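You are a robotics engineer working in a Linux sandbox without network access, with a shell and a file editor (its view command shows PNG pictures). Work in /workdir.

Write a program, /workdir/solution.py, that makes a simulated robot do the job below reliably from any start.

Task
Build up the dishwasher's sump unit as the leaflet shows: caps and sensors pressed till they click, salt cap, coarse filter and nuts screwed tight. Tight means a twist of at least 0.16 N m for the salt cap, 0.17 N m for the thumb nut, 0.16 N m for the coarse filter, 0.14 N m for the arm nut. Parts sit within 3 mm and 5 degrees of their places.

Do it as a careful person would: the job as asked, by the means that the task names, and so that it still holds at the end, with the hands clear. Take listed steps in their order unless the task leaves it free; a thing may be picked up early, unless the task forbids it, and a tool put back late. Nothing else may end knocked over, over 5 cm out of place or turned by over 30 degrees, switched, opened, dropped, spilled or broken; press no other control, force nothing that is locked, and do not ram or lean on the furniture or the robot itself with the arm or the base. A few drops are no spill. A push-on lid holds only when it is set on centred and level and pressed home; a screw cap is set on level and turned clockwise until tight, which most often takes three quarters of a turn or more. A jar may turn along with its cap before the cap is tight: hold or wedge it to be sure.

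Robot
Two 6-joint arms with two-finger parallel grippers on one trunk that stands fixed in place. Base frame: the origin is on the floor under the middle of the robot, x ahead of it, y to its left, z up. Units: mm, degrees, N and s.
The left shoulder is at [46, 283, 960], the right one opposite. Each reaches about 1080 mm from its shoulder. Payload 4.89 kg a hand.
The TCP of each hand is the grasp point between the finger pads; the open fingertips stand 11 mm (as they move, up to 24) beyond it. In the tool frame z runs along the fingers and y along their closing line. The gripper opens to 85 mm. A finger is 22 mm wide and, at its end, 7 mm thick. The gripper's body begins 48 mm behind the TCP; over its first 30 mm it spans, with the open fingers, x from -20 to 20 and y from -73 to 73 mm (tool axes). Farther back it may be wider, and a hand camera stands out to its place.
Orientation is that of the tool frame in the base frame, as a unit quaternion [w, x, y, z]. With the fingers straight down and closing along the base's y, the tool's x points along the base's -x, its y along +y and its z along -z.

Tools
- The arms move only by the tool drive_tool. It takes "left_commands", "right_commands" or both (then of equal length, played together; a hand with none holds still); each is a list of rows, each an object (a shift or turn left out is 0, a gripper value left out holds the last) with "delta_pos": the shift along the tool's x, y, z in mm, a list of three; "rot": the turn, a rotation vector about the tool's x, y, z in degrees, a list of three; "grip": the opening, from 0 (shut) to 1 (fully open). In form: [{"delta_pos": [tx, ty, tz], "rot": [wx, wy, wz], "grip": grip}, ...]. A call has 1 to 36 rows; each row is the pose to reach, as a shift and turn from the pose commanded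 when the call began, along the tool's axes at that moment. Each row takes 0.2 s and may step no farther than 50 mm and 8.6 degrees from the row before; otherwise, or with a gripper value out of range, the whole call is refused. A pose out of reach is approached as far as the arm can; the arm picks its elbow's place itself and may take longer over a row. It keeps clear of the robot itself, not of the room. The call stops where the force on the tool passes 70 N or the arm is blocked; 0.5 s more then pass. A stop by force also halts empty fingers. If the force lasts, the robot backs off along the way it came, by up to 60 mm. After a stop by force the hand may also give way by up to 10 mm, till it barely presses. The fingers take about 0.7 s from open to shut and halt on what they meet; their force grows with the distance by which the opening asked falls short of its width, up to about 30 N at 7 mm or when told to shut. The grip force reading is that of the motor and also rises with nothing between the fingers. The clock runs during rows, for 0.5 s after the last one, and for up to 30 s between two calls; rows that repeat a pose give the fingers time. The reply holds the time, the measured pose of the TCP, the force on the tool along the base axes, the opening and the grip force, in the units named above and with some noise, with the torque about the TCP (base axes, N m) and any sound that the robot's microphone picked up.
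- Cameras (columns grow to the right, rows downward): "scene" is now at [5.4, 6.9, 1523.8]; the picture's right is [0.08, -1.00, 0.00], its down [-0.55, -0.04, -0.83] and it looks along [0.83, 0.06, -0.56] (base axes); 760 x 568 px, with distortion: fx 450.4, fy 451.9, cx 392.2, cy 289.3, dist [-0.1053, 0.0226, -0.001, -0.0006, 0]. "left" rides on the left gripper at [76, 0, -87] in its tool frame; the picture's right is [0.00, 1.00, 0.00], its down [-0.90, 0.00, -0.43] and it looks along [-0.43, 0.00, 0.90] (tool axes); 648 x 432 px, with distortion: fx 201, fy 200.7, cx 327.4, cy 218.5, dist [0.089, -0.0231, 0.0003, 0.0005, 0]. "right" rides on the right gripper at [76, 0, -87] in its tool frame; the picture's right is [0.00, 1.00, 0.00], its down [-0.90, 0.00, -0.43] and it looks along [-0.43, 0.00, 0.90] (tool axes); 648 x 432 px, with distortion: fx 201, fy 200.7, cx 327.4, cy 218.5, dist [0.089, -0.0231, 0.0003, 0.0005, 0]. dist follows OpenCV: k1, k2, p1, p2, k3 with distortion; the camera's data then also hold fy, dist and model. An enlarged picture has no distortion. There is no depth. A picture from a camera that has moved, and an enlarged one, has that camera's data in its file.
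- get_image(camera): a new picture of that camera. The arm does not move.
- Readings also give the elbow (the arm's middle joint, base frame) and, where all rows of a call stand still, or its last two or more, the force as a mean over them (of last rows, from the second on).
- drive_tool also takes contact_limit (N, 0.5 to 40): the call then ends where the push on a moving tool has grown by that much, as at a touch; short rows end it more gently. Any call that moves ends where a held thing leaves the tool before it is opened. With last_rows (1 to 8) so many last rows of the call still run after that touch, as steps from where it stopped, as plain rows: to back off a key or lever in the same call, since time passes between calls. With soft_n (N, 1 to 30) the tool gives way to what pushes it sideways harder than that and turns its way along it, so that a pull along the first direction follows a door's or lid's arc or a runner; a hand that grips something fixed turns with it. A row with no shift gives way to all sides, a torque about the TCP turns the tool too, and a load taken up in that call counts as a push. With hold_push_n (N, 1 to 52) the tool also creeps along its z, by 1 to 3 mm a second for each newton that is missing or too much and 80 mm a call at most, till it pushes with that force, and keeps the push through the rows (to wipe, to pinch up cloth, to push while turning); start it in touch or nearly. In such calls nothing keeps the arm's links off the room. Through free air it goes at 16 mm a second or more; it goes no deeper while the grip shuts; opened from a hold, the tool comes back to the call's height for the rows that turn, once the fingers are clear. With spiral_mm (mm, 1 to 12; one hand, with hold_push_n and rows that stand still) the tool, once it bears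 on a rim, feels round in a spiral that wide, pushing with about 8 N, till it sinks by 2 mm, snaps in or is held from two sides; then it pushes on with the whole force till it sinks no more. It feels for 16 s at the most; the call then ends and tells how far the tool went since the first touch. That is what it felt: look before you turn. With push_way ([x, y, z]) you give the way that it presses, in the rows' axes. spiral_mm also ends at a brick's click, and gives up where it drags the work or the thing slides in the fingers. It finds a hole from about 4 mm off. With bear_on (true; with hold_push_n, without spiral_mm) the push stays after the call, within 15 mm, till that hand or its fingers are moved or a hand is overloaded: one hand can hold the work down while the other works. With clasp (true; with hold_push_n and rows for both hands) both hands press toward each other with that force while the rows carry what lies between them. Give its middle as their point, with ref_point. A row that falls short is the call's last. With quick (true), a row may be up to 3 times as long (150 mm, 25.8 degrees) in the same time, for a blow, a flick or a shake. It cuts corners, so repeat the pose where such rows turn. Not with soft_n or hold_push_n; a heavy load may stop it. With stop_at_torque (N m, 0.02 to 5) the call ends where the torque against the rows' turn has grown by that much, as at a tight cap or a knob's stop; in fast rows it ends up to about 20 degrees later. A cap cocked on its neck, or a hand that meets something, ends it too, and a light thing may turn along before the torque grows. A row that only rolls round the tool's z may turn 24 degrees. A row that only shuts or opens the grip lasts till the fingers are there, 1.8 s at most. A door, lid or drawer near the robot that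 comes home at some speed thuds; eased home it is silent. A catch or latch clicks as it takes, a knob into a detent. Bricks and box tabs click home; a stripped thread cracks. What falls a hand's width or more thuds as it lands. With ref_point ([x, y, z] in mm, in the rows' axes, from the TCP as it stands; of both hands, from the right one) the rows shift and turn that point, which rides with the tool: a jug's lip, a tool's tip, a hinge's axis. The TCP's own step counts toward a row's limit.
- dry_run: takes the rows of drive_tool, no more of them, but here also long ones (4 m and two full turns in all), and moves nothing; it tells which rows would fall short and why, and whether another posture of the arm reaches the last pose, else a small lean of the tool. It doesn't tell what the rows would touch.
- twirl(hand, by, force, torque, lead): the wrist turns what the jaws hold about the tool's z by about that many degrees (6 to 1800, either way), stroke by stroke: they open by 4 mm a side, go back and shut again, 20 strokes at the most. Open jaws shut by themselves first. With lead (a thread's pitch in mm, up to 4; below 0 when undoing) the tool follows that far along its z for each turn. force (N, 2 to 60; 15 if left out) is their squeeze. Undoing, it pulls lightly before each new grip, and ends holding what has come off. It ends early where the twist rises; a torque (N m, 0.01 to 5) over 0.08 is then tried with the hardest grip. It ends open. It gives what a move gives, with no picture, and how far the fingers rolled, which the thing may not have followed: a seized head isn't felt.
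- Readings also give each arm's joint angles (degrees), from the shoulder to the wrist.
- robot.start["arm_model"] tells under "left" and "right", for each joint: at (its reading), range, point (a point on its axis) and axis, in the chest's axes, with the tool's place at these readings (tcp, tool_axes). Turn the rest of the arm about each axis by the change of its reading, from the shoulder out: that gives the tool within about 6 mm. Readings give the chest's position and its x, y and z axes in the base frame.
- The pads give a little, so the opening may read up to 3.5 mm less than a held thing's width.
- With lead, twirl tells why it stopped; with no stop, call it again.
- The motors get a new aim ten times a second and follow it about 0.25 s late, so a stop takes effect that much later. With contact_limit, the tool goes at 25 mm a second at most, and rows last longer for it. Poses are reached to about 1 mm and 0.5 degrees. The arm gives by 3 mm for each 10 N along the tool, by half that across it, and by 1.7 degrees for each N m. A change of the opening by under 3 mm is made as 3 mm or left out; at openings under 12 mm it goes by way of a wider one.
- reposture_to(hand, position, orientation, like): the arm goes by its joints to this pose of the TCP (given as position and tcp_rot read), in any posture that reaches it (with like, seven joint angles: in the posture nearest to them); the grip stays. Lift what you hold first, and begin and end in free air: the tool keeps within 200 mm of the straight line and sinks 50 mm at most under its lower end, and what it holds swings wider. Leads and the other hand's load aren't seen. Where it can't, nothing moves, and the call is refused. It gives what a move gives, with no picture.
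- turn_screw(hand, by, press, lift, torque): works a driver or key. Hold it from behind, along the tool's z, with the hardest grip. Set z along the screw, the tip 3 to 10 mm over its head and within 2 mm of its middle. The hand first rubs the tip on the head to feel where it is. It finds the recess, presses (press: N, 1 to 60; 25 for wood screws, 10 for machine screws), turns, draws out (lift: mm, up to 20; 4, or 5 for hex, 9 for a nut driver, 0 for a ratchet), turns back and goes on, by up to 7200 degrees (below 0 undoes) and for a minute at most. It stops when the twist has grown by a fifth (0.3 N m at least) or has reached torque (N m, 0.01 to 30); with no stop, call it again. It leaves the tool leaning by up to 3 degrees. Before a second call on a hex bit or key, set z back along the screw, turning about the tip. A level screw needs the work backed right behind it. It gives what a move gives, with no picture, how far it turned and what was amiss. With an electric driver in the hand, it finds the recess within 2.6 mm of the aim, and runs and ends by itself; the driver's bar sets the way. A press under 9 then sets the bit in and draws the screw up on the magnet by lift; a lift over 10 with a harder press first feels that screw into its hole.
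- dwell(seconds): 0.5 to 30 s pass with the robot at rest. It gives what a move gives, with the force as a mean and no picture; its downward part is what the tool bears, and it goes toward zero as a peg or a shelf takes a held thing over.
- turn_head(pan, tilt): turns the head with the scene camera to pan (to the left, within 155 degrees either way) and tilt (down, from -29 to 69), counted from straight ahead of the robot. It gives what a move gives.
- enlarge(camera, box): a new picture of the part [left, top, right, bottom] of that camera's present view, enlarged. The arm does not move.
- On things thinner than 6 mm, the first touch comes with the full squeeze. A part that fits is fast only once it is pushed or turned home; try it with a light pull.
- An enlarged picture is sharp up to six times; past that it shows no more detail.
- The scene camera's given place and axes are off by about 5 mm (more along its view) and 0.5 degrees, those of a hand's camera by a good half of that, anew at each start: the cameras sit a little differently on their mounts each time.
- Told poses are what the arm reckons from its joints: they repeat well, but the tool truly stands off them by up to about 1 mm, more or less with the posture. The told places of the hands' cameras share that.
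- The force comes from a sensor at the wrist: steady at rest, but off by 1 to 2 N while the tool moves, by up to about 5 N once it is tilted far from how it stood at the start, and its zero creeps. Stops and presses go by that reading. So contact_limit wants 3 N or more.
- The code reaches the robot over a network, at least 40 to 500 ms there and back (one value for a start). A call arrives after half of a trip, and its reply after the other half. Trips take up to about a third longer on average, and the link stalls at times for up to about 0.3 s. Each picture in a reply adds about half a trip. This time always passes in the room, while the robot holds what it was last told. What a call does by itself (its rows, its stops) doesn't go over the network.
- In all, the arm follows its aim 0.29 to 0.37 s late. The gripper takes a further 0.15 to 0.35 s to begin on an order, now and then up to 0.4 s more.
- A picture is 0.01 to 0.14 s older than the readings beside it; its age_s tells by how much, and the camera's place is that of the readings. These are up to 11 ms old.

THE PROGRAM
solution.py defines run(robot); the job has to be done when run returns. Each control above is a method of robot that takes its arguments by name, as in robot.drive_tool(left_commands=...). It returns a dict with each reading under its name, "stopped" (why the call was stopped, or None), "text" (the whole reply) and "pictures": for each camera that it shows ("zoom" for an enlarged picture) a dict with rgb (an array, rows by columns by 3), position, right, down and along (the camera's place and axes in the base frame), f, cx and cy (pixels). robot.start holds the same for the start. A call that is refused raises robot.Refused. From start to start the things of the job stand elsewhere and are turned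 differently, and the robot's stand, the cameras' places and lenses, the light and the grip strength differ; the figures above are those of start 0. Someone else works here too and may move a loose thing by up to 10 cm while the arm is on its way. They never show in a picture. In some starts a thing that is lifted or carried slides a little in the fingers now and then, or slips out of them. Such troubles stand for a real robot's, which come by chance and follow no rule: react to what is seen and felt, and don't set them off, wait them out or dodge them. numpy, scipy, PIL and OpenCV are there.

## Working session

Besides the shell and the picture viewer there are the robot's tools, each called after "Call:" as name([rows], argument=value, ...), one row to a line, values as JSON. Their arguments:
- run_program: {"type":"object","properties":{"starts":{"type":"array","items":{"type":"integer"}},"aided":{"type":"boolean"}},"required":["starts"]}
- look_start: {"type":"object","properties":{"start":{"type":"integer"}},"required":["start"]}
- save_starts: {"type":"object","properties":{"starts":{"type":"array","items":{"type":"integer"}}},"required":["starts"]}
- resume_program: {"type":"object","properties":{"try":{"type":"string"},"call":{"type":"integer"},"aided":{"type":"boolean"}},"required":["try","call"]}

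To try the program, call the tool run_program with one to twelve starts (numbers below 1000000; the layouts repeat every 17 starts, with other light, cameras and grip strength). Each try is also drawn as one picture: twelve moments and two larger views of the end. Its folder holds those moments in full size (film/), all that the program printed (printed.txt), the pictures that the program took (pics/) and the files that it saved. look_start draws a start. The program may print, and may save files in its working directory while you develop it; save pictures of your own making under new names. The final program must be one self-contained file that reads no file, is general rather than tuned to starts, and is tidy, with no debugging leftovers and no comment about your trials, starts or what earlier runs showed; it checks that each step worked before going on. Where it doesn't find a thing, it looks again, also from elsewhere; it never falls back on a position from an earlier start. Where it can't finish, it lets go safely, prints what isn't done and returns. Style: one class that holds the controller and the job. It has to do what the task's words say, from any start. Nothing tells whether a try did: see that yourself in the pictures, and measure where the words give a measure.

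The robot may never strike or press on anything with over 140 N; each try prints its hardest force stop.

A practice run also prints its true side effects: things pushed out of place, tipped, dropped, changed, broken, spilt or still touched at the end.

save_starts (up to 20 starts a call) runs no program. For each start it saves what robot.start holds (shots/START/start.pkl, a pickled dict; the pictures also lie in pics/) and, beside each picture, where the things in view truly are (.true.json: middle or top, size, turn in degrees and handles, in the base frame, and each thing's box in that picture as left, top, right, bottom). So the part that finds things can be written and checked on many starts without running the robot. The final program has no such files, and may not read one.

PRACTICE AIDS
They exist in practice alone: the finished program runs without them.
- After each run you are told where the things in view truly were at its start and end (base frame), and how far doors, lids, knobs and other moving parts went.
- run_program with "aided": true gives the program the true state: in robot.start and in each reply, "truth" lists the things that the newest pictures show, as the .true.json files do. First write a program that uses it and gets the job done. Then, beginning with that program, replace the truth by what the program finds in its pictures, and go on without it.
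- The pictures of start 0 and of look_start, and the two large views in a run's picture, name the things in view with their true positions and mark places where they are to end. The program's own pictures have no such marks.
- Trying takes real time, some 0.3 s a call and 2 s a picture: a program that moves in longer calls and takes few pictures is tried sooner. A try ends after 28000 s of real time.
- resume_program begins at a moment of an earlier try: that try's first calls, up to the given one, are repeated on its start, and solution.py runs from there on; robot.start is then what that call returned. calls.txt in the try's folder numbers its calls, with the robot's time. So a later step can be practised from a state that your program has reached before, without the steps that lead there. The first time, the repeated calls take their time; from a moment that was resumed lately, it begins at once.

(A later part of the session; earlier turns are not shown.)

View /tmp/m.png

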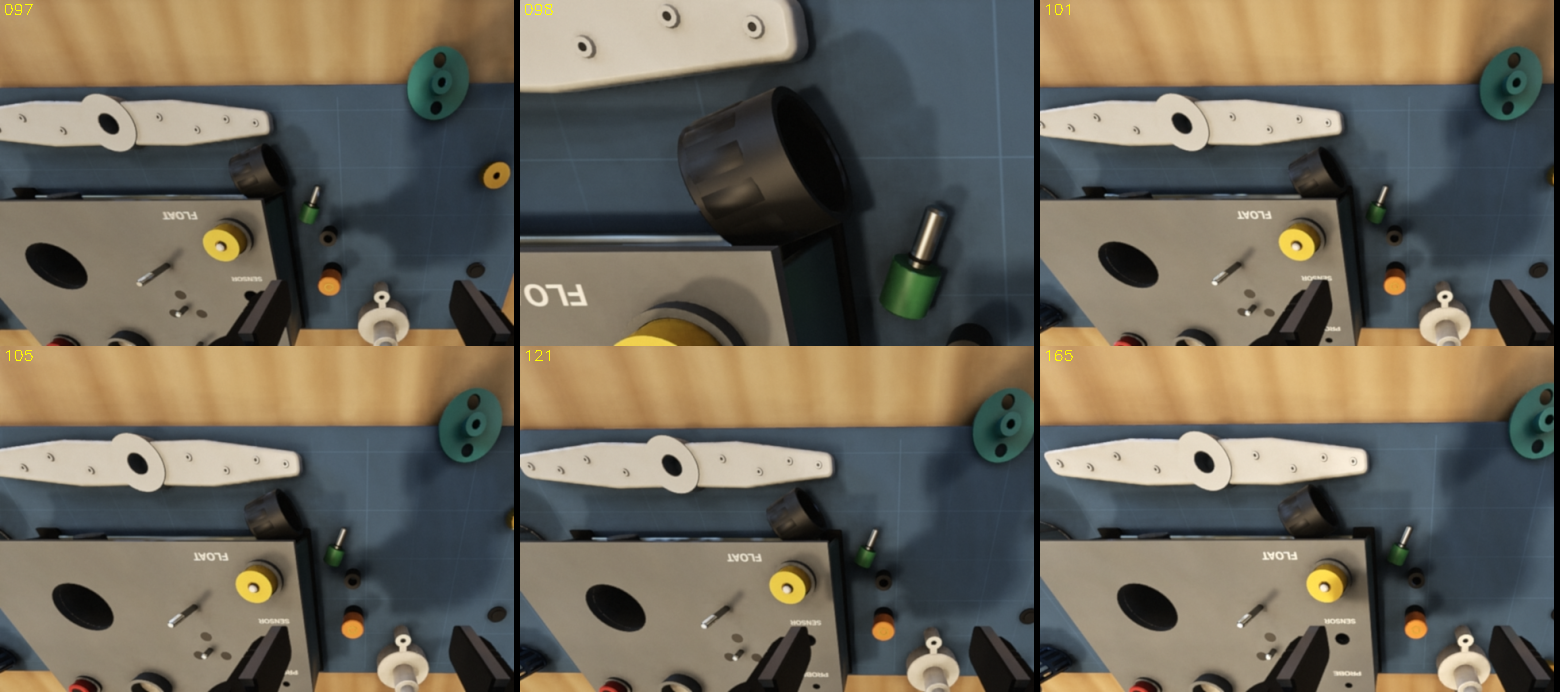

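```bash
cd /workdir; export OMP_NUM_THREADS=1; L=runs/020_start107/log.txt; grep -B7 'missed the bearing' $L | sed -E 's/T-?[0-9.]+ //' | cut -c1-140; grep -A40 '===== 14' $L | grep -E 'inspect|plan' | cut -c1-150; grep -E 'inspect bearing' $L | tail -3| cut -c1-140; echo; sed -n '/===== 7/,/===== 8/p' $L | grep -vE '^#' | grep -vE 'fit base' | cut -c1-135 | head -60
```

```text
* inspect bearing ring v284-285 [-157.9  327.4  -59.4] t0.0 y-90 -> [-157.2  327.6  -60. ] t0.0 y-90 s0.94/0.94 cpu0
* plan left grip30 open40 lean0 merit11.0 tipz2.6 take0 put0 goal [12.  42.  47.5] t0.0 y-110 
#867 t1523 l5  p[669.9 376.3 826.7] F[0.7, -0.7, -0.6] w40.2/0.0  
   fit bearing ring v[286] d[0.15 0.34 0.03] r[-0. -0.  0.] s0.91 n129 at [-157.1  328.   -60. ] t0.0 y-90
#869 t1526 l1 cont=8 p[671.3 376.8 790.9] F[0.2, -0.4, 0.2] w40.2/0.0  
#870 t1527 l4 cont=6 p[671.5 376.6 777.4] F[-0.3, -0.2, 0.0] w40.2/0.0  
#871 t1529 l1  p[671.6 376.2 779.8] F[0.3, -2.3, 5.3] w0.0/32.6  
* MISHAP 871 the fingers missed the bearing ring
--
* inspect bearing ring v288-289 [-157.1  328.   -60. ] t0.0 y-90 -> [-157.2  327.8  -60. ] t0.0 y-90 s0.95/0.95 cpu0
* plan left grip30 open40 lean0 merit11.0 tipz2.6 take0 put0 goal [12.  42.  47.5] t0.0 y-110 
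#879 t1540 l5  p[670.  376.  826.7] F[0.4, -0.6, 0.3] w40.6/0.1  
   fit bearing ring v[290] d[ 0.05  0.39 -0.01] r[-0.  0.  0.] s0.92 n129 at [-157.2  328.2  -60. ] t0.0 y-90
#881 t1542 l1 cont=8 p[671.7 375.9 791.7] F[0.5, -0.1, -0.2] w40.6/0.2  
#882 t1544 l4 cont=6 p[672.3 375.9 777.5] F[0.8, -0.6, 0.2] w40.6/0.0  
#883 t1546 l1  p[672.3 376.  779.6] F[1.0, -1.5, 4.7] w0.0/33.1  
* MISHAP 883 the fingers missed the bearing ring
* inspect bearing ring v278-280 [-176.8  412.5  -61.6] t26.2 y-2 -> [-179.1  414.   -62. ] t22.9 y-2 s0.94/0.94 cpu2
* plan left grip30 open40 lean0 merit10.4 tipz1.5 take23 put0 goal [-157.9  327.5  -58. ] t0.0 y-90 
* inspect bearing ring v284-285 [-157.9  327.4  -59.4] t0.0 y-90 -> [-157.2  327.6  -60. ] t0.0 y-90 s0.94/0.94 cpu0
* plan left grip30 open40 lean0 merit11.0 tipz2.6 take0 put0 goal [12.  42.  47.5] t0.0 y-110 
* inspect bearing ring v288-289 [-157.1  328.   -60. ] t0.0 y-90 -> [-157.2  327.8  -60. ] t0.0 y-90 s0.95/0.95 cpu0
* plan left grip30 open40 lean0 merit11.0 tipz2.6 take0 put0 goal [12.  42.  47.5] t0.0 y-110 
* inspect bearing ring v284-285 [-157.9  327.4  -59.4] t0.0 y-90 -> [-157.2  327.6  -60. ] t0.0 y-90 s0.94/0.94 cpu0
* inspect bearing ring v288-289 [-157.1  328.   -60. ] t0.0 y-90 -> [-157.2  327.8  -60. ] t0.0 y-90 s0.95/0.95 cpu0
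* inspect bearing ring v292-293 [-157.2  328.2  -60. ] t0.0 y-90 -> [-157.   327.5  -60. ] t0.0 y-90 s0.95/0.95 cpu0

* ===== 7 diverter disc call 447 t 748
* inspect diverter disc v182-183 [-152.   284.1  -60. ] t0.0 y0 -> [-152.1  284.8  -60. ] t0.0 y0 s0.86/0.85 cpu0
* plan left grip16 open26 lean0 merit11.0 tipz7.2 take0 put0 goal [12. 42.  0.] t0.0 y0 
   fit diverter disc v[184] d[ 0.12  0.56 -0.06] r[-0.  -0.   0.1] s0.92 n237 at [-152.   285.3  -60.1] t0.0 y0
   fit diverter disc v[185] d[0.06 0.2  0.02] r[-0. -0.  0.] s0.78 n135 at [-151.9  285.2  -60.1] t0.2 y0
   fit diverter disc v[185] d[0.06 0.18 0.03] r[-0. -0.  0.] s0.78 n136 at [-151.9  285.1  -60.1] t0.2 y-4
   fit diverter disc v[185] d[0.06 0.18 0.02] r[-0. -0.  0.] s0.82 n138 at [-151.9  285.1  -60.1] t0.2 y4
   fit diverter disc v[185] d[0.07 0.19 0.03] r[-0. -0.  0.] s0.81 n137 at [-151.9  285.2  -60.1] t0.2 y-8
   fit diverter disc v[185] d[0.06 0.17 0.03] r[-0. -0.  0.] s0.79 n137 at [-151.9  285.1  -60.1] t0.2 y8
   fit diverter disc v[185] d[-0.03  0.01  0.06] r[-0.  0.  0.] s0.82 n138 at [-152.   285.1  -60. ] t0.2 y4
   fit diverter disc v[186] d[ 0.01  0.04 -0.  ] r[-0. -0. -0.] s0.82 n139 at [13.1 42.1 19.6] t0.3 y0
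   fit diverter disc v[186] d[0.01 0.05 0.01] r[-0. -0.  0.] s0.83 n136 at [13.1 42.2 19.7] t0.3 y-4
   fit diverter disc v[186] d[ 0.01  0.04 -0.  ] r[-0. -0. -0.] s0.84 n136 at [13.1 42.1 19.6] t0.3 y4
   fit diverter disc v[186] d[0.01 0.06 0.  ] r[-0. -0.  0.] s0.81 n137 at [13.1 42.2 19.6] t0.3 y-8
   fit diverter disc v[186] d[0.01 0.05 0.01] r[-0. -0. -0.] s0.83 n133 at [13.1 42.1 19.7] t0.3 y8
   fit diverter disc v[186] d[ 0.    0.   -0.01] r[-0. -0. -0.] s0.84 n136 at [13.1 42.1 19.6] t0.3 y4
* lower 4 8.4 
* lower 8 -3.7 
   fit diverter disc v[188, 189] d[ 0.57 -0.29 -0.38] r[-0.2  0.  -7.9] s0.88 n209 at [12.6 41.7 -0.1] t0.2 y-8
   fit diverter disc v[188, 189] d[ 0.57 -0.29 -0.38] r[-0.2  0.  -7.9] s0.88 n209 at [12.6 41.7 -0.1] t0.2 y-8
   fit diverter disc v[188, 189, 190] d[ 0.5  -0.24  0.28] r[-0.2  0.  -8. ] s0.91 n210 at [12.5 41.8 -0.2] t0.3 y-8
   fit diverter disc v[188, 189, 190] d[ 0.5  -0.24  0.28] r[-0.2  0.  -8. ] s0.91 n210 at [12.5 41.8 -0.2] t0.3 y-8
* check diverter disc v190 None [12.5 41.8 -0.2] t0.3 y-8 
* inspect diverter disc v192-193 [12.5 41.8 -0.2] t0.3 y-8 -> [12.5 41.9 -0. ] t0.0 y-8 s0.94/0.94 cpu0
* plan left grip16 open26 lean0 merit11.0 tipz7.2 take0 put0 goal [12. 42.  0.] t0.0 y-0 
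   fit diverter disc v[194] d[0.16 0.26 0.  ] r[-0.  0. -0.] s0.91 n206 at [12.7 42.1  0. ] t0.0 y-8
   fit diverter disc v[195] d[-0.12  0.28  0.01] r[-0. -0. -0.] s0.83 n137 at [12.3 41.6 -0.1] t0.1 y-8
   fit diverter disc v[195] d[-0.13  0.28  0.02] r[-0. -0. -0.] s0.82 n131 at [12.3 41.6 -0. ] t0.1 y-12
   fit diverter disc v[195] d[-0.12  0.27  0.01] r[-0.  -0.  -0.3] s0.83 n138 at [12.3 41.6 -0.1] t0.1 y-4
   fit diverter disc v[195] d[-0.13  0.27  0.02] r[-0.  0. -0.] s0.84 n131 at [12.3 41.6 -0. ] t0.1 y-16
   fit diverter disc v[195] d[-0.12  0.28  0.01] r[-0.  -0.   0.1] s0.81 n135 at [12.3 41.6 -0.1] t0.1 y0
   fit diverter disc v[195] d[-0.03  0.02  0.06] r[-0.  0. -0.] s0.83 n137 at [12.3 41.6  0. ] t0.1 y-8
   fit diverter disc v[196] d[-0.02  0.01 -0.  ] r[ 0. -0. -0.] s0.82 n138 at [11.9 41.7 20.3] t0.2 y-0
   fit diverter disc v[196] d[-0.03  0.    0.01] r[ 0.  0. -0.] s0.83 n132 at [11.9 41.7 20.4] t0.2 y-4
   fit diverter disc v[196] d[-0.02  0.01 -0.  ] r[ 0.  -0.  -0.3] s0.82 n139 at [11.9 41.7 20.3] t0.2 y3
   fit diverter disc v[196] d[-0.03  0.01  0.02] r[ 0. -0. -0.] s0.84 n127 at [11.9 41.7 20.4] t0.2 y-8
   fit diverter disc v[196] d[-0.02  0.    0.  ] r[ 0. -0. -0.] s0.80 n137 at [11.9 41.7 20.3] t0.2 y8
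   fit diverter disc v[196] d[-0.02  0.    0.05] r[ 0.  0. -0.] s0.84 n129 at [11.9 41.7 20.4] t0.2 y-8
* lower 4 -0.2 
   fit diverter disc v[198, 199] d[-0.18 -0.42 -0.39] r[-0.2  0.   7.9] s0.93 n209 at [11.8 41.6 -0.1] t0.2 y8
   fit diverter disc v[198, 199] d[-0.18 -0.42 -0.39] r[-0.2  0.   7.9] s0.93 n209 at [11.8 41.6 -0.1] t0.2 y8
   fit diverter disc v[198, 199, 200] d[-0.12 -0.38  0.19] r[-0.3  0.1  7.9] s0.94 n211 at [11.9 41.6 -0.3] t0.3 y8
   fit diverter disc v[198, 199, 200] d[-0.12 -0.38  0.07] r[-0.3  0.1  7.9] s0.94 n211 at [11.9 41.6 -0.3] t0.3 y8
* check diverter disc v200 None [11.9 41.6 -0.3] t0.3 y8 
* inspect diverter disc v202-203 [11.9 41.6 -0.3] t0.3 y8 -> [11.9 41.7 -0. ] t0.0 y8 s0.94/0.94 cpu0
* plan left grip16 open26 lean0 merit11.0 tipz7.2 take0 put0 goal [12. 42.  0.] t0.0 y-0 
   fit diverter disc v[204] d[0.09 0.17 0.  ] r[-0. -0.  0.] s0.93 n206 at [12.  41.8  0. ] t0.0 y8
   fit diverter disc v[205] d[-0.    0.27 -0.01] r[-0.  -0.   0.5] s0.84 n131 at [12.1 42.3 -0. ] t0.2 y8
   fit diverter disc v[205] d[ 0.01  0.26 -0.  ] r[-0.   0.  -0.1] s0.82 n132 at [12.1 42.3 -0. ] t0.2 y4
   fit diverter disc v[205] d[ 0.02  0.24 -0.01] r[-0.   0.  -0.6] s0.80 n134 at [12.2 42.3 -0. ] t0.2 y11
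   fit diverter disc v[205] d[-0.    0.26 -0.  ] r[-0. -0.  0.] s0.81 n128 at [12.1 42.3 -0. ] t0.2 y-0
   fit diverter disc v[205] d[0.   0.27 0.01] r[-0.   0.  -0.1] s0.80 n133 at [12.1 42.3  0. ] t0.2 y16
   fit diverter disc v[205] d[-0.01  0.02  0.01] r[-0.  -0.   0.3] s0.85 n129 at [12.1 42.3  0. ] t0.2 y9
   fit diverter disc v[206] d[-0.02  0.01  0.  ] r[-0.   0.   0.3] s0.80 n132 at [12.3 42.  19.8] t0.2 y1
   fit diverter disc v[206] d[-0.02  0.    0.01] r[-0.   0.   0.3] s0.80 n128 at [12.2 42.  19.8] t0.2 y-3
   fit diverter disc v[206] d[-0.01 -0.02  0.  ] r[-0.   0.  -0.8] s0.79 n125 at [12.3 42.  19.8] t0.2 y3
   fit diverter disc v[206] d[-0.02 -0.    0.01] r[-0.  0.  0.] s0.81 n121 at [12.2 42.  19.8] t0.2 y-8
   fit diverter disc v[206] d[-0.01  0.01  0.  ] r[-0.   0.   0.1] s0.79 n135 at [12.3 42.  19.8] t0.2 y8
   fit diverter disc v[206] d[-0.01 -0.    0.02] r[0.  0.  0.2] s0.79 n133 at [12.2 42.  19.8] t0.2 y1
* lower 4 -0.2 
```

```bash
cd /workdir; ls; cat mk.sh; wc -l src/*
```

```text
__pycache__
_all.py
dev
mk.sh
pics
runs
shots
solution.py
src
start0
t1.py
t2.py
#!/bin/bash
cd /workdir
if [ -z "$1" ]; then cat src/[0-9]*.py > solution.py; else cat src/[0-8]*.py dev/devbase.py "$@" > solution.py; fi
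python3 -m py_compile solution.py
   66 src/00_head.py
  105 src/10_data.py
  239 src/20_arm.py
  179 src/30_see.py
  101 src/33_base.py
  273 src/35_find.py
  121 src/40_plan.py
  252 src/50_do.py
   68 src/80_job.py
    4 src/90_run.py
 1408 total
```

```bash
cd /workdir; cat src/00_head* src/10_data* src/20_arm*
```

```text
"""Builds up the dishwasher's sump unit in the order of its leaflet.

Lengths are in mm, angles in degrees, and poses are 4 x 4 matrices. A part's frame stands at the
middle of its foot, the sump base's frame at the middle of its top plate.
"""
from itertools import product
from types import SimpleNamespace

import cv2
import numpy as np
from numpy.linalg import inv, norm
from scipy.spatial.transform import Rotation

UP = np.array([0.0, 0.0, 1.0])


def frame(position=(0, 0, 0), turn=(0, 0, 0)):
    """The pose at a position, turned by a rotation vector; lists of either give a list of poses."""
    position, turn = np.broadcast_arrays(np.array(position, float), np.radians(turn))
    pose = np.tile(np.eye(4), position.shape[:-1] + (1, 1))
    pose[..., :3, 3] = position
    pose[..., :3, :3] = Rotation.from_rotvec(turn.copy()).as_matrix()
    return pose


def turn_of(pose):
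    return np.degrees(Rotation.from_matrix(pose[..., :3, :3]).as_rotvec())


def tilt_of(pose):
    return np.degrees(np.arccos(np.clip(pose[..., 2, 2], -1, 1)))


def yaw_of(pose):
    return np.degrees(np.arctan2(pose[1, 0] - pose[0, 1], pose[0, 0] + pose[1, 1]))


def placed(pose, points):
    return np.asarray(points) @ np.swapaxes(pose[..., :3, :3], -1, -2) + (
        pose[..., None, :3, 3] if np.ndim(points) > 1 else pose[..., :3, 3])


def unit(vectors):
    return vectors / (norm(vectors, axis=-1, keepdims=True) + 1e-12)


def lattice(length, breadth, step):
    """Level shifts `step` apart, up to `length` along x and `breadth` along y either way."""
    return np.array([(x, y, 0.0) for x in np.arange(-length, length + 0.01, step)
                     for y in np.arange(-breadth, breadth + 0.01, step)])


def tint(rgb):
    """Colours as the logarithms of red to green, of blue to green and of brightness."""
    red, green, blue = np.moveaxis(np.log(rgb + 8), -1, 0)
    return np.stack([red - green, blue - green, (red + green + blue) / 3], -1)


def solid(*tubes, bevel=0, boxes=(), lines=()):
    """A shape of upright tubes (radius, foot, top, bore, x, y) and boxes. The first tube's top may bear a bevel;
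    lines, if any, are the edges seen in place of those of the boxes."""
    tubes = np.array([tuple(tube) + (0,) * (6 - len(tube)) for tube in tubes], float).reshape(-1, 6)
    return SimpleNamespace(tubes=tubes, bevel=bevel, boxes=np.array(boxes, float).reshape(-1, 6),
                           lines=np.array(lines, float).reshape(-1, 2, 3))


def grip(width, height, depth, key=None, aside=0, corner=0):
    """A way to hold a part: across `width` at a `height`, the fingertips up to `depth` past that point.
    `key` is the bearing that the hand must have where the part isn't round there.
    A leaning hand holds it `corner` off the middle of its pads, toward their lower corner."""
    return SimpleNamespace(width=width, point=np.array([0.0, aside, height]), depth=depth, key=key, corner=corner)


def kind(colour, shape, grips, entry, fixing='set', pitch=0, twist=0, keyed=False, carrier=None, underside=0):
    """A kind of part. Its colour is that of its first tube, as a tint against the base's plate.
    It first meets its seat `entry` above its place; a screwed part is tight at `twist` (N m).
    `underside` is the radius of the rim that tells when it stands on its head."""
    tubes = shape.tubes
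    radius, foot, top, bore = tubes[0, :4]
    angles, ring = np.radians(np.arange(0, 360, 20)), (radius + bore) / 2 if bore else 0.62 * radius
    body = np.column_stack([ring * np.cos(angles), ring * np.sin(angles),
                            foot + (top - foot) * np.resize((0.3, 0.8), 18)])
    limbs = [(x, y, z) for _, foot, top, bore, x, y in tubes[1:] if top > foot and bore < 5
             for z in np.linspace(foot, top, 6)[1:-1]]
    length = max(abs(tubes[:, 4:]).max(), abs(shape.boxes[:, :4]).max(initial=0))
    return SimpleNamespace(
        colour=np.array(colour), shape=shape, grips=grips, entry=entry, fixing=fixing, pitch=pitch, twist=twist,
        keyed=keyed, carrier=carrier, underside=underside and solid((underside, tubes[1, 1], tubes[1, 1])),
        core=solid(*[tube for tube in tubes if not tube[4:].any()], bevel=shape.bevel),
        body=body, middle=body.mean(0), limbs=np.reshape(limbs, (-1, 3)), radius=radius, length=length,
        height=max(tubes[:, 2].max() + shape.bevel, shape.boxes[:, 5].max(initial=0)),
        round=not length, stands=tubes[tubes[:, 1] < 2, 0].max() > 5)


MAT, TABLE = -60.0, -68.0  # heights against the base's plate
MAT_COLOUR = (-0.24, 0.24)

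# The rims and studs of the sump base, its outline, and the mat with the holders of probe and sensor.
BASE = solid((7.15, 0, 0, 0, -2, 112), (4.12, 0, 0, 0, 60, 112), (25.3, 0, 0, 0, -36, -62),
             (5.37, 0, 0, 0, -4, 42.2), (5.37, 0, 0, 0, 19.65, 28), (5.37, 0, 0, 0, 20.2, 55.7),
             (17.55, 0, 5.85, 14.5, -66, 110), (3, 0, 21, 0, -66, 110), (3, 0, 10, 0, 12, 42),
             (2.9, 0, 29, 0, -38, 42), (2.9, 0, 29, 0, 62, 42),
             (19, 0, 10.85, 15, 62, -35), (13, 0, 3, 10.35, 62, -108), boxes=[(-98, 98, -140, 140, -60, 0)],
             lines=[[(98 * i, 140 * j, 0), (98 * j, -140 * i, 0)] for i in (1, -1) for j in (1, -1)])
STAND = solid(boxes=[(-104, 104, -150, 150, MAT, MAT + 6), (-98, 98, -140, 140, MAT, 0)])
BENCH = solid((12, MAT, MAT + 17, 0, 5, 185), (9, MAT, MAT + 22, 0, -45, 185), (11, MAT, MAT + 1, 0, 5, 360),
              boxes=[(-185, 104, -409.5, 409.5, TABLE, MAT)])

WING = [(17, 15), (18, 60), (9.5, 135)]  # a quarter of the spray arm's outline

KINDS = {
    'float': kind((0.03, -0.79, 0), solid((14, 0.4, 19, 3)), [grip(28, 13, 5.5)], 21),
    'check valve': kind((0.89, -0.06, -0.8), solid((10, 0, 23.7), (6, 24.7, 24.7), bevel=1),
                        [grip(20, 21, 2.7), grip(20, 12, 5)], 17),
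    'float dome': kind((0.03, -0.02, -0.9), solid((21.5, 0.3, 31.8), (18, 0.3, 0.3), bevel=1.2),
                       [grip(43, 22, 10)], 21, 'click', underside=18.7),
    'valve cap': kind((-0.02, 0, 0.4), solid((17.5, 0.5, 18.1), (14.7, 0.5, 0.5), bevel=1.3),
                      [grip(35, 11, 7)], 12, 'click', underside=14.7),
    'heat probe': kind((-0.4, -0.43, -0.6), solid((9, 22.3, 39.2), (3.8, 1, 22.3), (5, 40.2, 40.2, 3.3), bevel=1),
                       [grip(18, 32, 7), grip(7.6, 5, 4)], 22, 'click'),
    'soil sensor': kind((0.42, -0.74, -0.2), solid((12, 17, 33.8), (7, 0, 17), (5, 34.8, 34.8, 3.3), bevel=1),
                        [grip(24, 26.5, 7)], 17, 'click'),
    'salt cap': kind((-0.26, 0.33, -0.1), solid((24, 0, 18.8), (20.5, 0, 0), bevel=1.2),
                     [grip(48, 11, 7)], 10, 'screw', 4, 0.16, underside=20.5),
    'diverter disc': kind((-0.57, 0, -0.3),
                          solid((26, 0, 4), (8, 4, 15, 3.3), (5.3, 4, 4, 0, 0, 17), (5.3, 4, 4, 0, 0, -17)),
                          [grip(16, 10.5, 5), grip(52, 2, 1)], 10, keyed=True),
    'diverter cover': kind((0, -0.02, 0.25), solid((33, 0, 18.8), (14, 18.8, 47), (8, 47, 69.3), (3, 69.3, 82),
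                                                   (9, 0, 20, 3.4, 50, 0), (9, 0, 20, 3.4, -50, 0), bevel=1.2),
                           [grip(28, 36, 10), grip(16, 60, 8)], 29, keyed=True),
    'thumb nut': kind((0.1, -0.65, -0.1), solid((12.3, 5, 14.6, 3.4), (7.5, 0, 5, 3.4), bevel=0.5),
                      [grip(24, 9.5, 6), grip(24, 9.5, 0, corner=5)], 9, 'screw', 1, 0.17, underside=7.5),
    'fine filter': kind((-0.04, 0.04, -0.7), solid((24.6, 0, 50, 21), (25.1, 50, 58.2, 21)),
                        [grip(50, 54, 5), grip(49, 25, 5)], 48),
    'steel screen': kind((0, -0.04, 0.1), solid((50, 0, 2.7, 25.6), (29, 2.7, 12.7, 25.6)), [grip(58, 8, 4.1)], 9),
    'coarse filter': kind((-0.26, 0.29, -0.3),
                          solid((29, 40, 43.8), (18.7, 1.2, 40), boxes=[(-23.2, 23.2, -5.8, 5.8, 43.8, 58.3)]),
                          [grip(12, 52, 6.5, 0), grip(58, 42, 6)], 40, 'screw', 6, 0.16),
    'bearing ring': kind((0.85, -0.08, -0.4), solid((15, 0, 8.1, 9.3)),
                         [grip(30, 4.5, 3)], 35, carrier='diverter cover'),
    'spray arm': kind((-0.03, 0.02, 0.4),
                      solid((22, 0, 16.3, 8.5), boxes=[(-17, 17, -75, 75, 1, 12), (-10, 10, -139, 139, 1, 12)],
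                            lines=[[(x * i, y * j, 12.1) for x, y in WING[k:k + 2]]
                                   for i in (1, -1) for j in (1, -1) for k in (0, 1)]),
                      [grip(35, 6.5, 4, 90, 38), grip(35, 6.5, 4, 90, -38)], 27, keyed=True, carrier='diverter cover'),
    'arm nut': kind((0.02, 0, -1.1), solid((14, 0.5, 16.4), (5.1, 0.5, 0.5), bevel=1.2),
                    [grip(28, 10, 7)], 11, 'screw', 1, 0.14, carrier='diverter cover', underside=5.1),
}

# The leaflet's order, with the place of each part's foot on the base.
STEPS = [
    ('float', -66, 110, 0), ('check valve', 62, -108, -14), ('float dome', -66, 110, 0), ('valve cap', 62, -108, 0),
    ('heat probe', 60, 112, -22), ('soil sensor', -2, 112, -17), ('salt cap', 62, -35, 0),
    ('diverter disc', 12, 42, 0), ('diverter cover', 12, 42, 0), ('thumb nut', 62, 42, 20), ('thumb nut', -38, 42, 20),
    ('fine filter', -36, -62, -48), ('steel screen', -36, -62, 0), ('coarse filter', -36, -62, -27),
    ('bearing ring', 12, 42, 47.5), ('spray arm', 12, 42, 55.5), ('arm nut', 12, 42, 71.5),
]

# How high above its place a part stands when it has just been set on.
SET_ON = {'set': 0.0, 'click': 1.3, 'screw': 6.5}

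SIDES = {'left': 1, 'right': -1}
DOWN = frame(turn=(0, 180, 0))
CAMERA = frame((76, 0, -87), (0, -25.5, 0)) @ frame(turn=(0, 0, 90))
BEARINGS = np.arange(0, 360, 10)
TILTS = (0, 15, 30, 45, 60, 75, 90, 105, 180)
OPEN = 85.0
STRETCH, ROLL = 805.0, 168.0  # how far an arm is stretched and its wrist rolled at the most
GLARE = 5.45  # the brightness from which a picture tells no colour


class SumpBuilder:
    """Drives the two arms, finds the parts with the hand cameras and fits them to the base."""

    def __init__(self, robot):
        self.robot = robot
        self.state = robot.start
        self.lens = {hand: robot.start['pictures'][hand] for hand in SIDES}
        self.shoulder = {hand: np.add(robot.start['arm_model'][hand]['point'][0], robot.start['chest position'])
                         for hand in SIDES}
        self.mount = {hand: CAMERA for hand in SIDES}
        self.bias = {hand: np.zeros(3) for hand in SIDES}
        self.drift = {hand: np.zeros(3) for hand in SIDES}
        self.aimed = {hand: self.told(hand) for hand in SIDES}
        self.held = {hand: None for hand in SIDES}
        self.grey = {}
        self.clicks = 0
        self.base = self.bench = None
        self.parts = [SimpleNamespace(name=name, kind=KINDS[name], place=frame(place), pose=None, plan=None,
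                                      on_seat=False, fast=False, done=False) for name, *place in STEPS]

    # ---- Readings and moves

    def call(self, control, **arguments):
        self.state = {**self.state, **getattr(self.robot, control)(**arguments)}
        self.clicks += 'snap' in self.state['text'] or 'click' in self.state['text']
        return self.state

    def told(self, hand):
        w, x, y, z = self.state[hand + '_tcp_rot']
        return frame(self.state[hand + '_position'], Rotation.from_quat([x, y, z, w]).as_rotvec(degrees=True))

    def tool(self, hand):
        """The tool's pose in the frame in which the hand's camera sees things."""
        return frame(self.drift[hand] + self.bias[hand]) @ self.told(hand)

    def width(self, hand):
        return self.state[hand + '_width']

    def linkage(self, hand, position, along):
        """The outward axis of the wrist, the arm's lateral axis and the forearm's end for a tool position and axis."""
        wrist = position - 242 * along - self.shoulder[hand]
        heading = np.arctan2(wrist[..., 1], wrist[..., 0]) + SIDES[hand] * np.arcsin(
            134 / np.maximum(np.hypot(wrist[..., 0], wrist[..., 1]), 135))
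        lateral = np.stack([-np.sin(heading), np.cos(heading), 0 * heading], -1)
        outward = unit(np.cross(along, lateral))
        return outward, lateral, wrist - 100 * outward + SIDES[hand] * 134 * lateral

    def posture(self, hand, poses):
        """How far the arm is stretched at these poses, and the roll of its wrist."""
        outward, _, forearm = self.linkage(hand, poses[..., :3, 3], poses[..., :3, 2])
        roll = np.arctan2(-(outward * poses[..., :3, 1]).sum(-1), -(outward * poses[..., :3, 0]).sum(-1))
        return norm(forearm, axis=-1), np.degrees(roll)

    def reaches(self, hand, poses):
        stretch, roll = self.posture(hand, poses)
        outward, lateral, _ = self.linkage(hand, poses[..., :3, 3], poses[..., :3, 2])
        return ((stretch < STRETCH) & (abs(roll) < ROLL) & (abs((lateral * poses[..., :3, 2]).sum(-1)) < 0.88)
                & (outward[..., 2] > -0.8))

    def within_reach(self, hand, pose):
        """The pose, drawn toward the shoulder as far as the arm needs."""
        while self.posture(hand, pose)[0] > STRETCH:
            pose = frame(3 * unit((self.shoulder[hand] - pose[:3, 3]) * (1, 1, 0))) @ pose
        return pose

    def leg(self, hand, start, end, step=45):
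        """Poses a row apart on a straight line, along which the wrist rolls evenly and so stays in its range."""
        rolls = np.radians(self.posture(hand, np.array([start, end]))[1])
        count = max(1, int(np.ceil(norm(end[:3, 3] - start[:3, 3]) / step)))
        while True:
            share = np.linspace(0, 1, count + 1)[:, None]
            position = start[:3, 3] + share * (end[:3, 3] - start[:3, 3])
            along = unit(start[:3, 2] + share * (end[:3, 2] - start[:3, 2]))
            outward = self.linkage(hand, position, along)[0]
            roll = rolls[0] + share * (rolls[1] - rolls[0])
            across = np.cross(along, outward) * np.sin(roll) - outward * np.cos(roll)
            poses = frame(position)
            poses[:, :3, :3] = np.stack([across, np.cross(along, across), along], -1)
            if norm(turn_of(inv(poses[:-1]) @ poses[1:]), axis=1).max() < 8.2:
                return list(poses[1:])
            count += 1

    def drive(self, hand, poses, openings=None, **options):
        """Plays the poses as rows. Tells whether a touch or twist that was asked for ended them; other stops raise."""
        poses = frame(-self.drift[hand] - self.bias[hand]) @ np.array(poses)
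        openings = np.broadcast_to(np.nan if openings is None else openings, len(poses))
        while len(poses):
            steps = inv(self.aimed[hand]) @ poses[:36]
            turns = turn_of(steps)
            count = np.argmax(np.append(norm(turns, axis=1) > 170, True))
            rows = [{'delta_pos': step[:3, 3].tolist(), 'rot': turn.tolist()}
                    for step, turn in zip(steps, turns[:count])]
            for row, opening in zip(rows, openings):
                if not np.isnan(opening):
                    row['grip'] = float(np.clip(opening / OPEN, 0, 1))
            reply = self.call('drive_tool', **{hand + '_commands': rows}, **options)
            stopped, miss = reply['stopped'], inv(poses[count - 1]) @ self.told(hand)
            miss = max(norm(miss[:3, 3]), norm(turn_of(miss)))
            self.aimed[hand] = self.told(hand) if stopped or miss > 2.5 else poses[count - 1]
            if stopped and ('asked' in stopped or 'spiral_mm' in options):
                return True
            if stopped or (miss > 2.5 and 'out of reach' in reply['text']):
                raise RuntimeError('the %s hand stopped short: %s' % (hand, stopped or 'out of reach'))
            poses, openings = poses[count:], openings[count:]
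        return False

    def aim(self, hand):
        """The pose that the tool was last told to reach."""
        return frame(self.drift[hand] + self.bias[hand]) @ self.aimed[hand]

    def move(self, hand, goal, step=45, **options):
        return self.drive(hand, self.leg(hand, self.aim(hand), goal, step), **options)

    def shift(self, hand, vector, step=45, **options):
        count = max(1, int(np.ceil(norm(vector) / step)))
        return self.drive(hand, frame(np.outer(np.arange(1, count + 1) / count, vector)) @ self.aim(hand), **options)

    def lift(self, hand, height):
        self.move(hand, self.within_reach(hand, frame(UP * height) @ self.aim(hand)), 10)

    def set_fingers(self, hand, opening):
        self.drive(hand, [self.aim(hand)], opening)

    # ---- Room for the hands

    @staticmethod
    def fingertip(width):
        """How far the fingertips stand beyond the TCP."""
        return np.sqrt(57.5 ** 2 - (width / 2 - 5.7) ** 2) - 33

    def hand_balls(self, width, opening):
        """The gripper as balls (x, y, z, radius), as wide as `opening` and as long as when shut on `width`."""
        tip, half = self.fingertip(width), opening / 2
        finger = [(x, half + 3.75, tip - z, 3.75) for x in (-7.5, -2.5, 2.5, 7.5) for z in (3.75, 9, 15, 22, 30)]
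        finger += [(x, half + 9.5, tip - z, 4) for x in (-6, 0, 6) for z in (10, 17, 24, 32)]
        finger += [(x, half + y, tip - z, 6) for x in (-13, 0, 13) for y, z in ((6, 45), (15, 46))]
        joint, crank = np.array([half + 25.3, tip - 51]), np.array([min(62, 53.5 + 0.35 * half), -64 - 0.53 * half])
        finger += [(x, *(joint + share * (crank - joint)), 5.2)
                   for x in (-8.5, 0, 8.5) for share in np.linspace(0, 1, 6)]
        finger += [(x, (half + 20) / 2, tip / 2 - 60, 7) for x in (-13, 13)] + [(x, 14, -76, 8) for x in (-13, 13)]
        finger += [(0, 12, -61, 14), (0, 26, -80, 16), (0, 45, -80, 13)]
        finger += [(x, 4, z, 11) for x in (76, 88) for z in (-90, -102)] + [(-42, 8, z, 12) for z in (-89, -108)]
        finger += [(26 * np.cos(a), 26 * np.sin(a), -109, 13) for a in np.radians(np.arange(15, 180, 30))]
        body = [(0, 0, -z, 39) for z in (135, 160, 185)] + [(0, 0, -242, 62), (50, 0, -112, 13), (65, 0, -106, 13)]
        return np.array(finger + [(x, -y, z, r) for x, y, z, r in finger] + body)

    @staticmethod
    def hull(shape, gap=7.0):
        """Points on the rims and corners of a shape."""
        points = []
        for radius, foot, top, _, x, y in shape.tubes:
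            angles = np.linspace(0, 2 * np.pi, max(6, int(2 * np.pi * radius / gap)), endpoint=False)
            points += [(x + radius * np.cos(a), y + radius * np.sin(a), z) for a in angles
                       for z in np.linspace(foot, top, 2 + int((top - foot) / gap / 2)) if top > foot]
        for x0, x1, y0, y1, z0, z1 in shape.boxes:
            points += [(x, y, z) for x in np.linspace(x0, x1, 2 + int((x1 - x0) / gap / 2))
                       for y in np.linspace(y0, y1, 2 + int((y1 - y0) / gap / 2)) for z in (z0, z1)]
        return np.array(points)

    def columns(self, shape, pose):
        """A thing as columns (x, y, half length, half width, radius, top) in the base's frame."""
        pose = inv(self.base) @ pose
        if tilt_of(pose) > 5:
            return [(x, y, 0, 0, 2, z + 1) for x, y, z in placed(pose, self.hull(shape))]
        found = []
        for radius, foot, top, _, x, y in shape.tubes[shape.tubes[:, 2] > shape.tubes[:, 1]]:
            x, y, z = placed(pose, (x, y, top + shape.bevel))
            found.append((x, y, 0, 0, radius, z))
        if len(shape.boxes) and shape is not BASE and shape is not BENCH:
            corners = placed(pose, self.hull(SimpleNamespace(tubes=(), boxes=shape.boxes)))
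            found += [(x, y, 0, 0, 3, z) for x, y, z in corners[1::2]]
        return found

    def obstacles(self, without=None):
        """Table, mat and base, the strips behind and beside the mat where leaflet and rag stand, and the parts."""
        x, y, _ = placed(inv(self.base), self.bench[:3, 3])
        found = [(0, 0, 2000, 2000, 0, TABLE), (x - 40.5, y, 144.5, 409.5, 0, MAT), (0, 0, 98, 140, 0, 0),
                 (0, 0, 104, 150, 0, MAT + 6), (x + 360, y, 200, 480, 0, 60), (x + 380, y, 200, 480, 0, 190),
                 (x, y - 710, 300, 200, 0, TABLE + 45)]
        found += self.columns(BASE, self.base) + self.columns(BENCH, self.bench)
        for part in self.parts:
            if part is not without and part.pose is not None:
                found += self.columns(part.kind.shape, part.pose)
        return np.array(found)

    def clearance(self, hand, poses, balls, obstacles, most=8.0):
        """The gap around the hand at each pose. Heights are known best, so a gap below counts 2.5 times."""
        outward, lateral, _ = self.linkage(hand, poses[:, :3, 3], poses[:, :3, 2])
        knuckle = poses[:, :3, 3] - 242 * poses[:, :3, 2] - 100 * outward
        centres = np.concatenate([placed(poses, balls[:, :3]), knuckle[:, None],
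                                  (knuckle + SIDES[hand] * 127 * lateral)[:, None]], 1)
        points = placed(inv(self.base), centres.reshape(-1, 3)).astype(np.float32)
        radii = np.tile(np.append(balls[:, 3], (62, 62)), len(poses)).astype(np.float32)
        order = np.argsort(points[:, 2] - radii)
        (x, y, z), radii = points[order].T.copy(), radii[order]
        lowest, gaps = z - radii, np.full(len(z), most, np.float32)
        reach = obstacles[:, 2:4] + obstacles[:, 4:5] + 70 + most
        within = (obstacles[:, :2] + reach > points[:, :2].min(0)) & (obstacles[:, :2] - reach < points[:, :2].max(0))
        for cx, cy, length, breadth, radius, top in obstacles[within.all(1)].astype(np.float32):
            count = np.searchsorted(lowest, top + most)
            near = np.flatnonzero(abs(y[:count] - cy) < radii[:count] + (breadth + radius + most))
            aside = np.hypot(np.maximum(abs(x[near] - cx) - length, 0), np.maximum(abs(y[near] - cy) - breadth, 0))
            aside, above = np.maximum(aside - radius, 0), np.maximum(z[near] - top, 0)
            distance = np.hypot(aside, above) + 1e-6
            gaps[near] = np.minimum(gaps[near], (distance - radii[near]) * (1 + 1.5 * (above / distance) ** 4))
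        gaps[order] = gaps.copy()
        return gaps.reshape(len(poses), -1).min(1)

    def travel(self, hand, goal, opening=None):
        """Goes up, across and down to the goal, high enough for the hand and its load to pass over any loose part."""
        start, held = self.aim(hand), self.held[hand]
        balls = self.hand_balls(30, max(self.width(hand), opening or 0))
        if held:
            points = placed(inv(held.grasp), self.hull(held.part.kind.shape))
            balls = np.vstack([balls, np.column_stack([points, np.full(len(points), 2)])])
        if self.base is not None:
            tallest = max([part.kind.height for part in self.parts if not part.on_seat], default=0)
            obstacles = np.vstack([self.obstacles(held and held.part), (0, 0, 400, 600, 0, MAT + tallest)])
        for height in min(start[2, 3], goal[2, 3]) + np.arange(0, 320, 20):
            rise, fall = (self.within_reach(hand, frame(UP * max(height - pose[2, 3], 0)) @ pose)
                          for pose in (start, goal))
            across = [self.within_reach(hand, pose) for pose in self.leg(hand, rise, fall, 12)]
            if self.base is None or self.clearance(hand, np.array([rise] + across), balls, obstacles, 30).min() > 20:
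                break
        poses = []
        for first, second in ((start, rise), (rise, fall), (fall, goal)):
            if not np.allclose(first, second):
                poses += [self.within_reach(hand, pose) for pose in self.leg(hand, first, second, 40)] + [second]
        self.drive(hand, poses or [goal], opening)

    def park(self, hand):
        goal = frame((480, SIDES[hand] * 470, 1080)) @ DOWN
        if norm(self.tool(hand)[:3, 3] - goal[:3, 3]) > 30:
            self.travel(hand, goal)

    def use(self, hand):
        """Takes the other hand out of this one's way."""
        self.park('left' if hand == 'right' else 'right')
```

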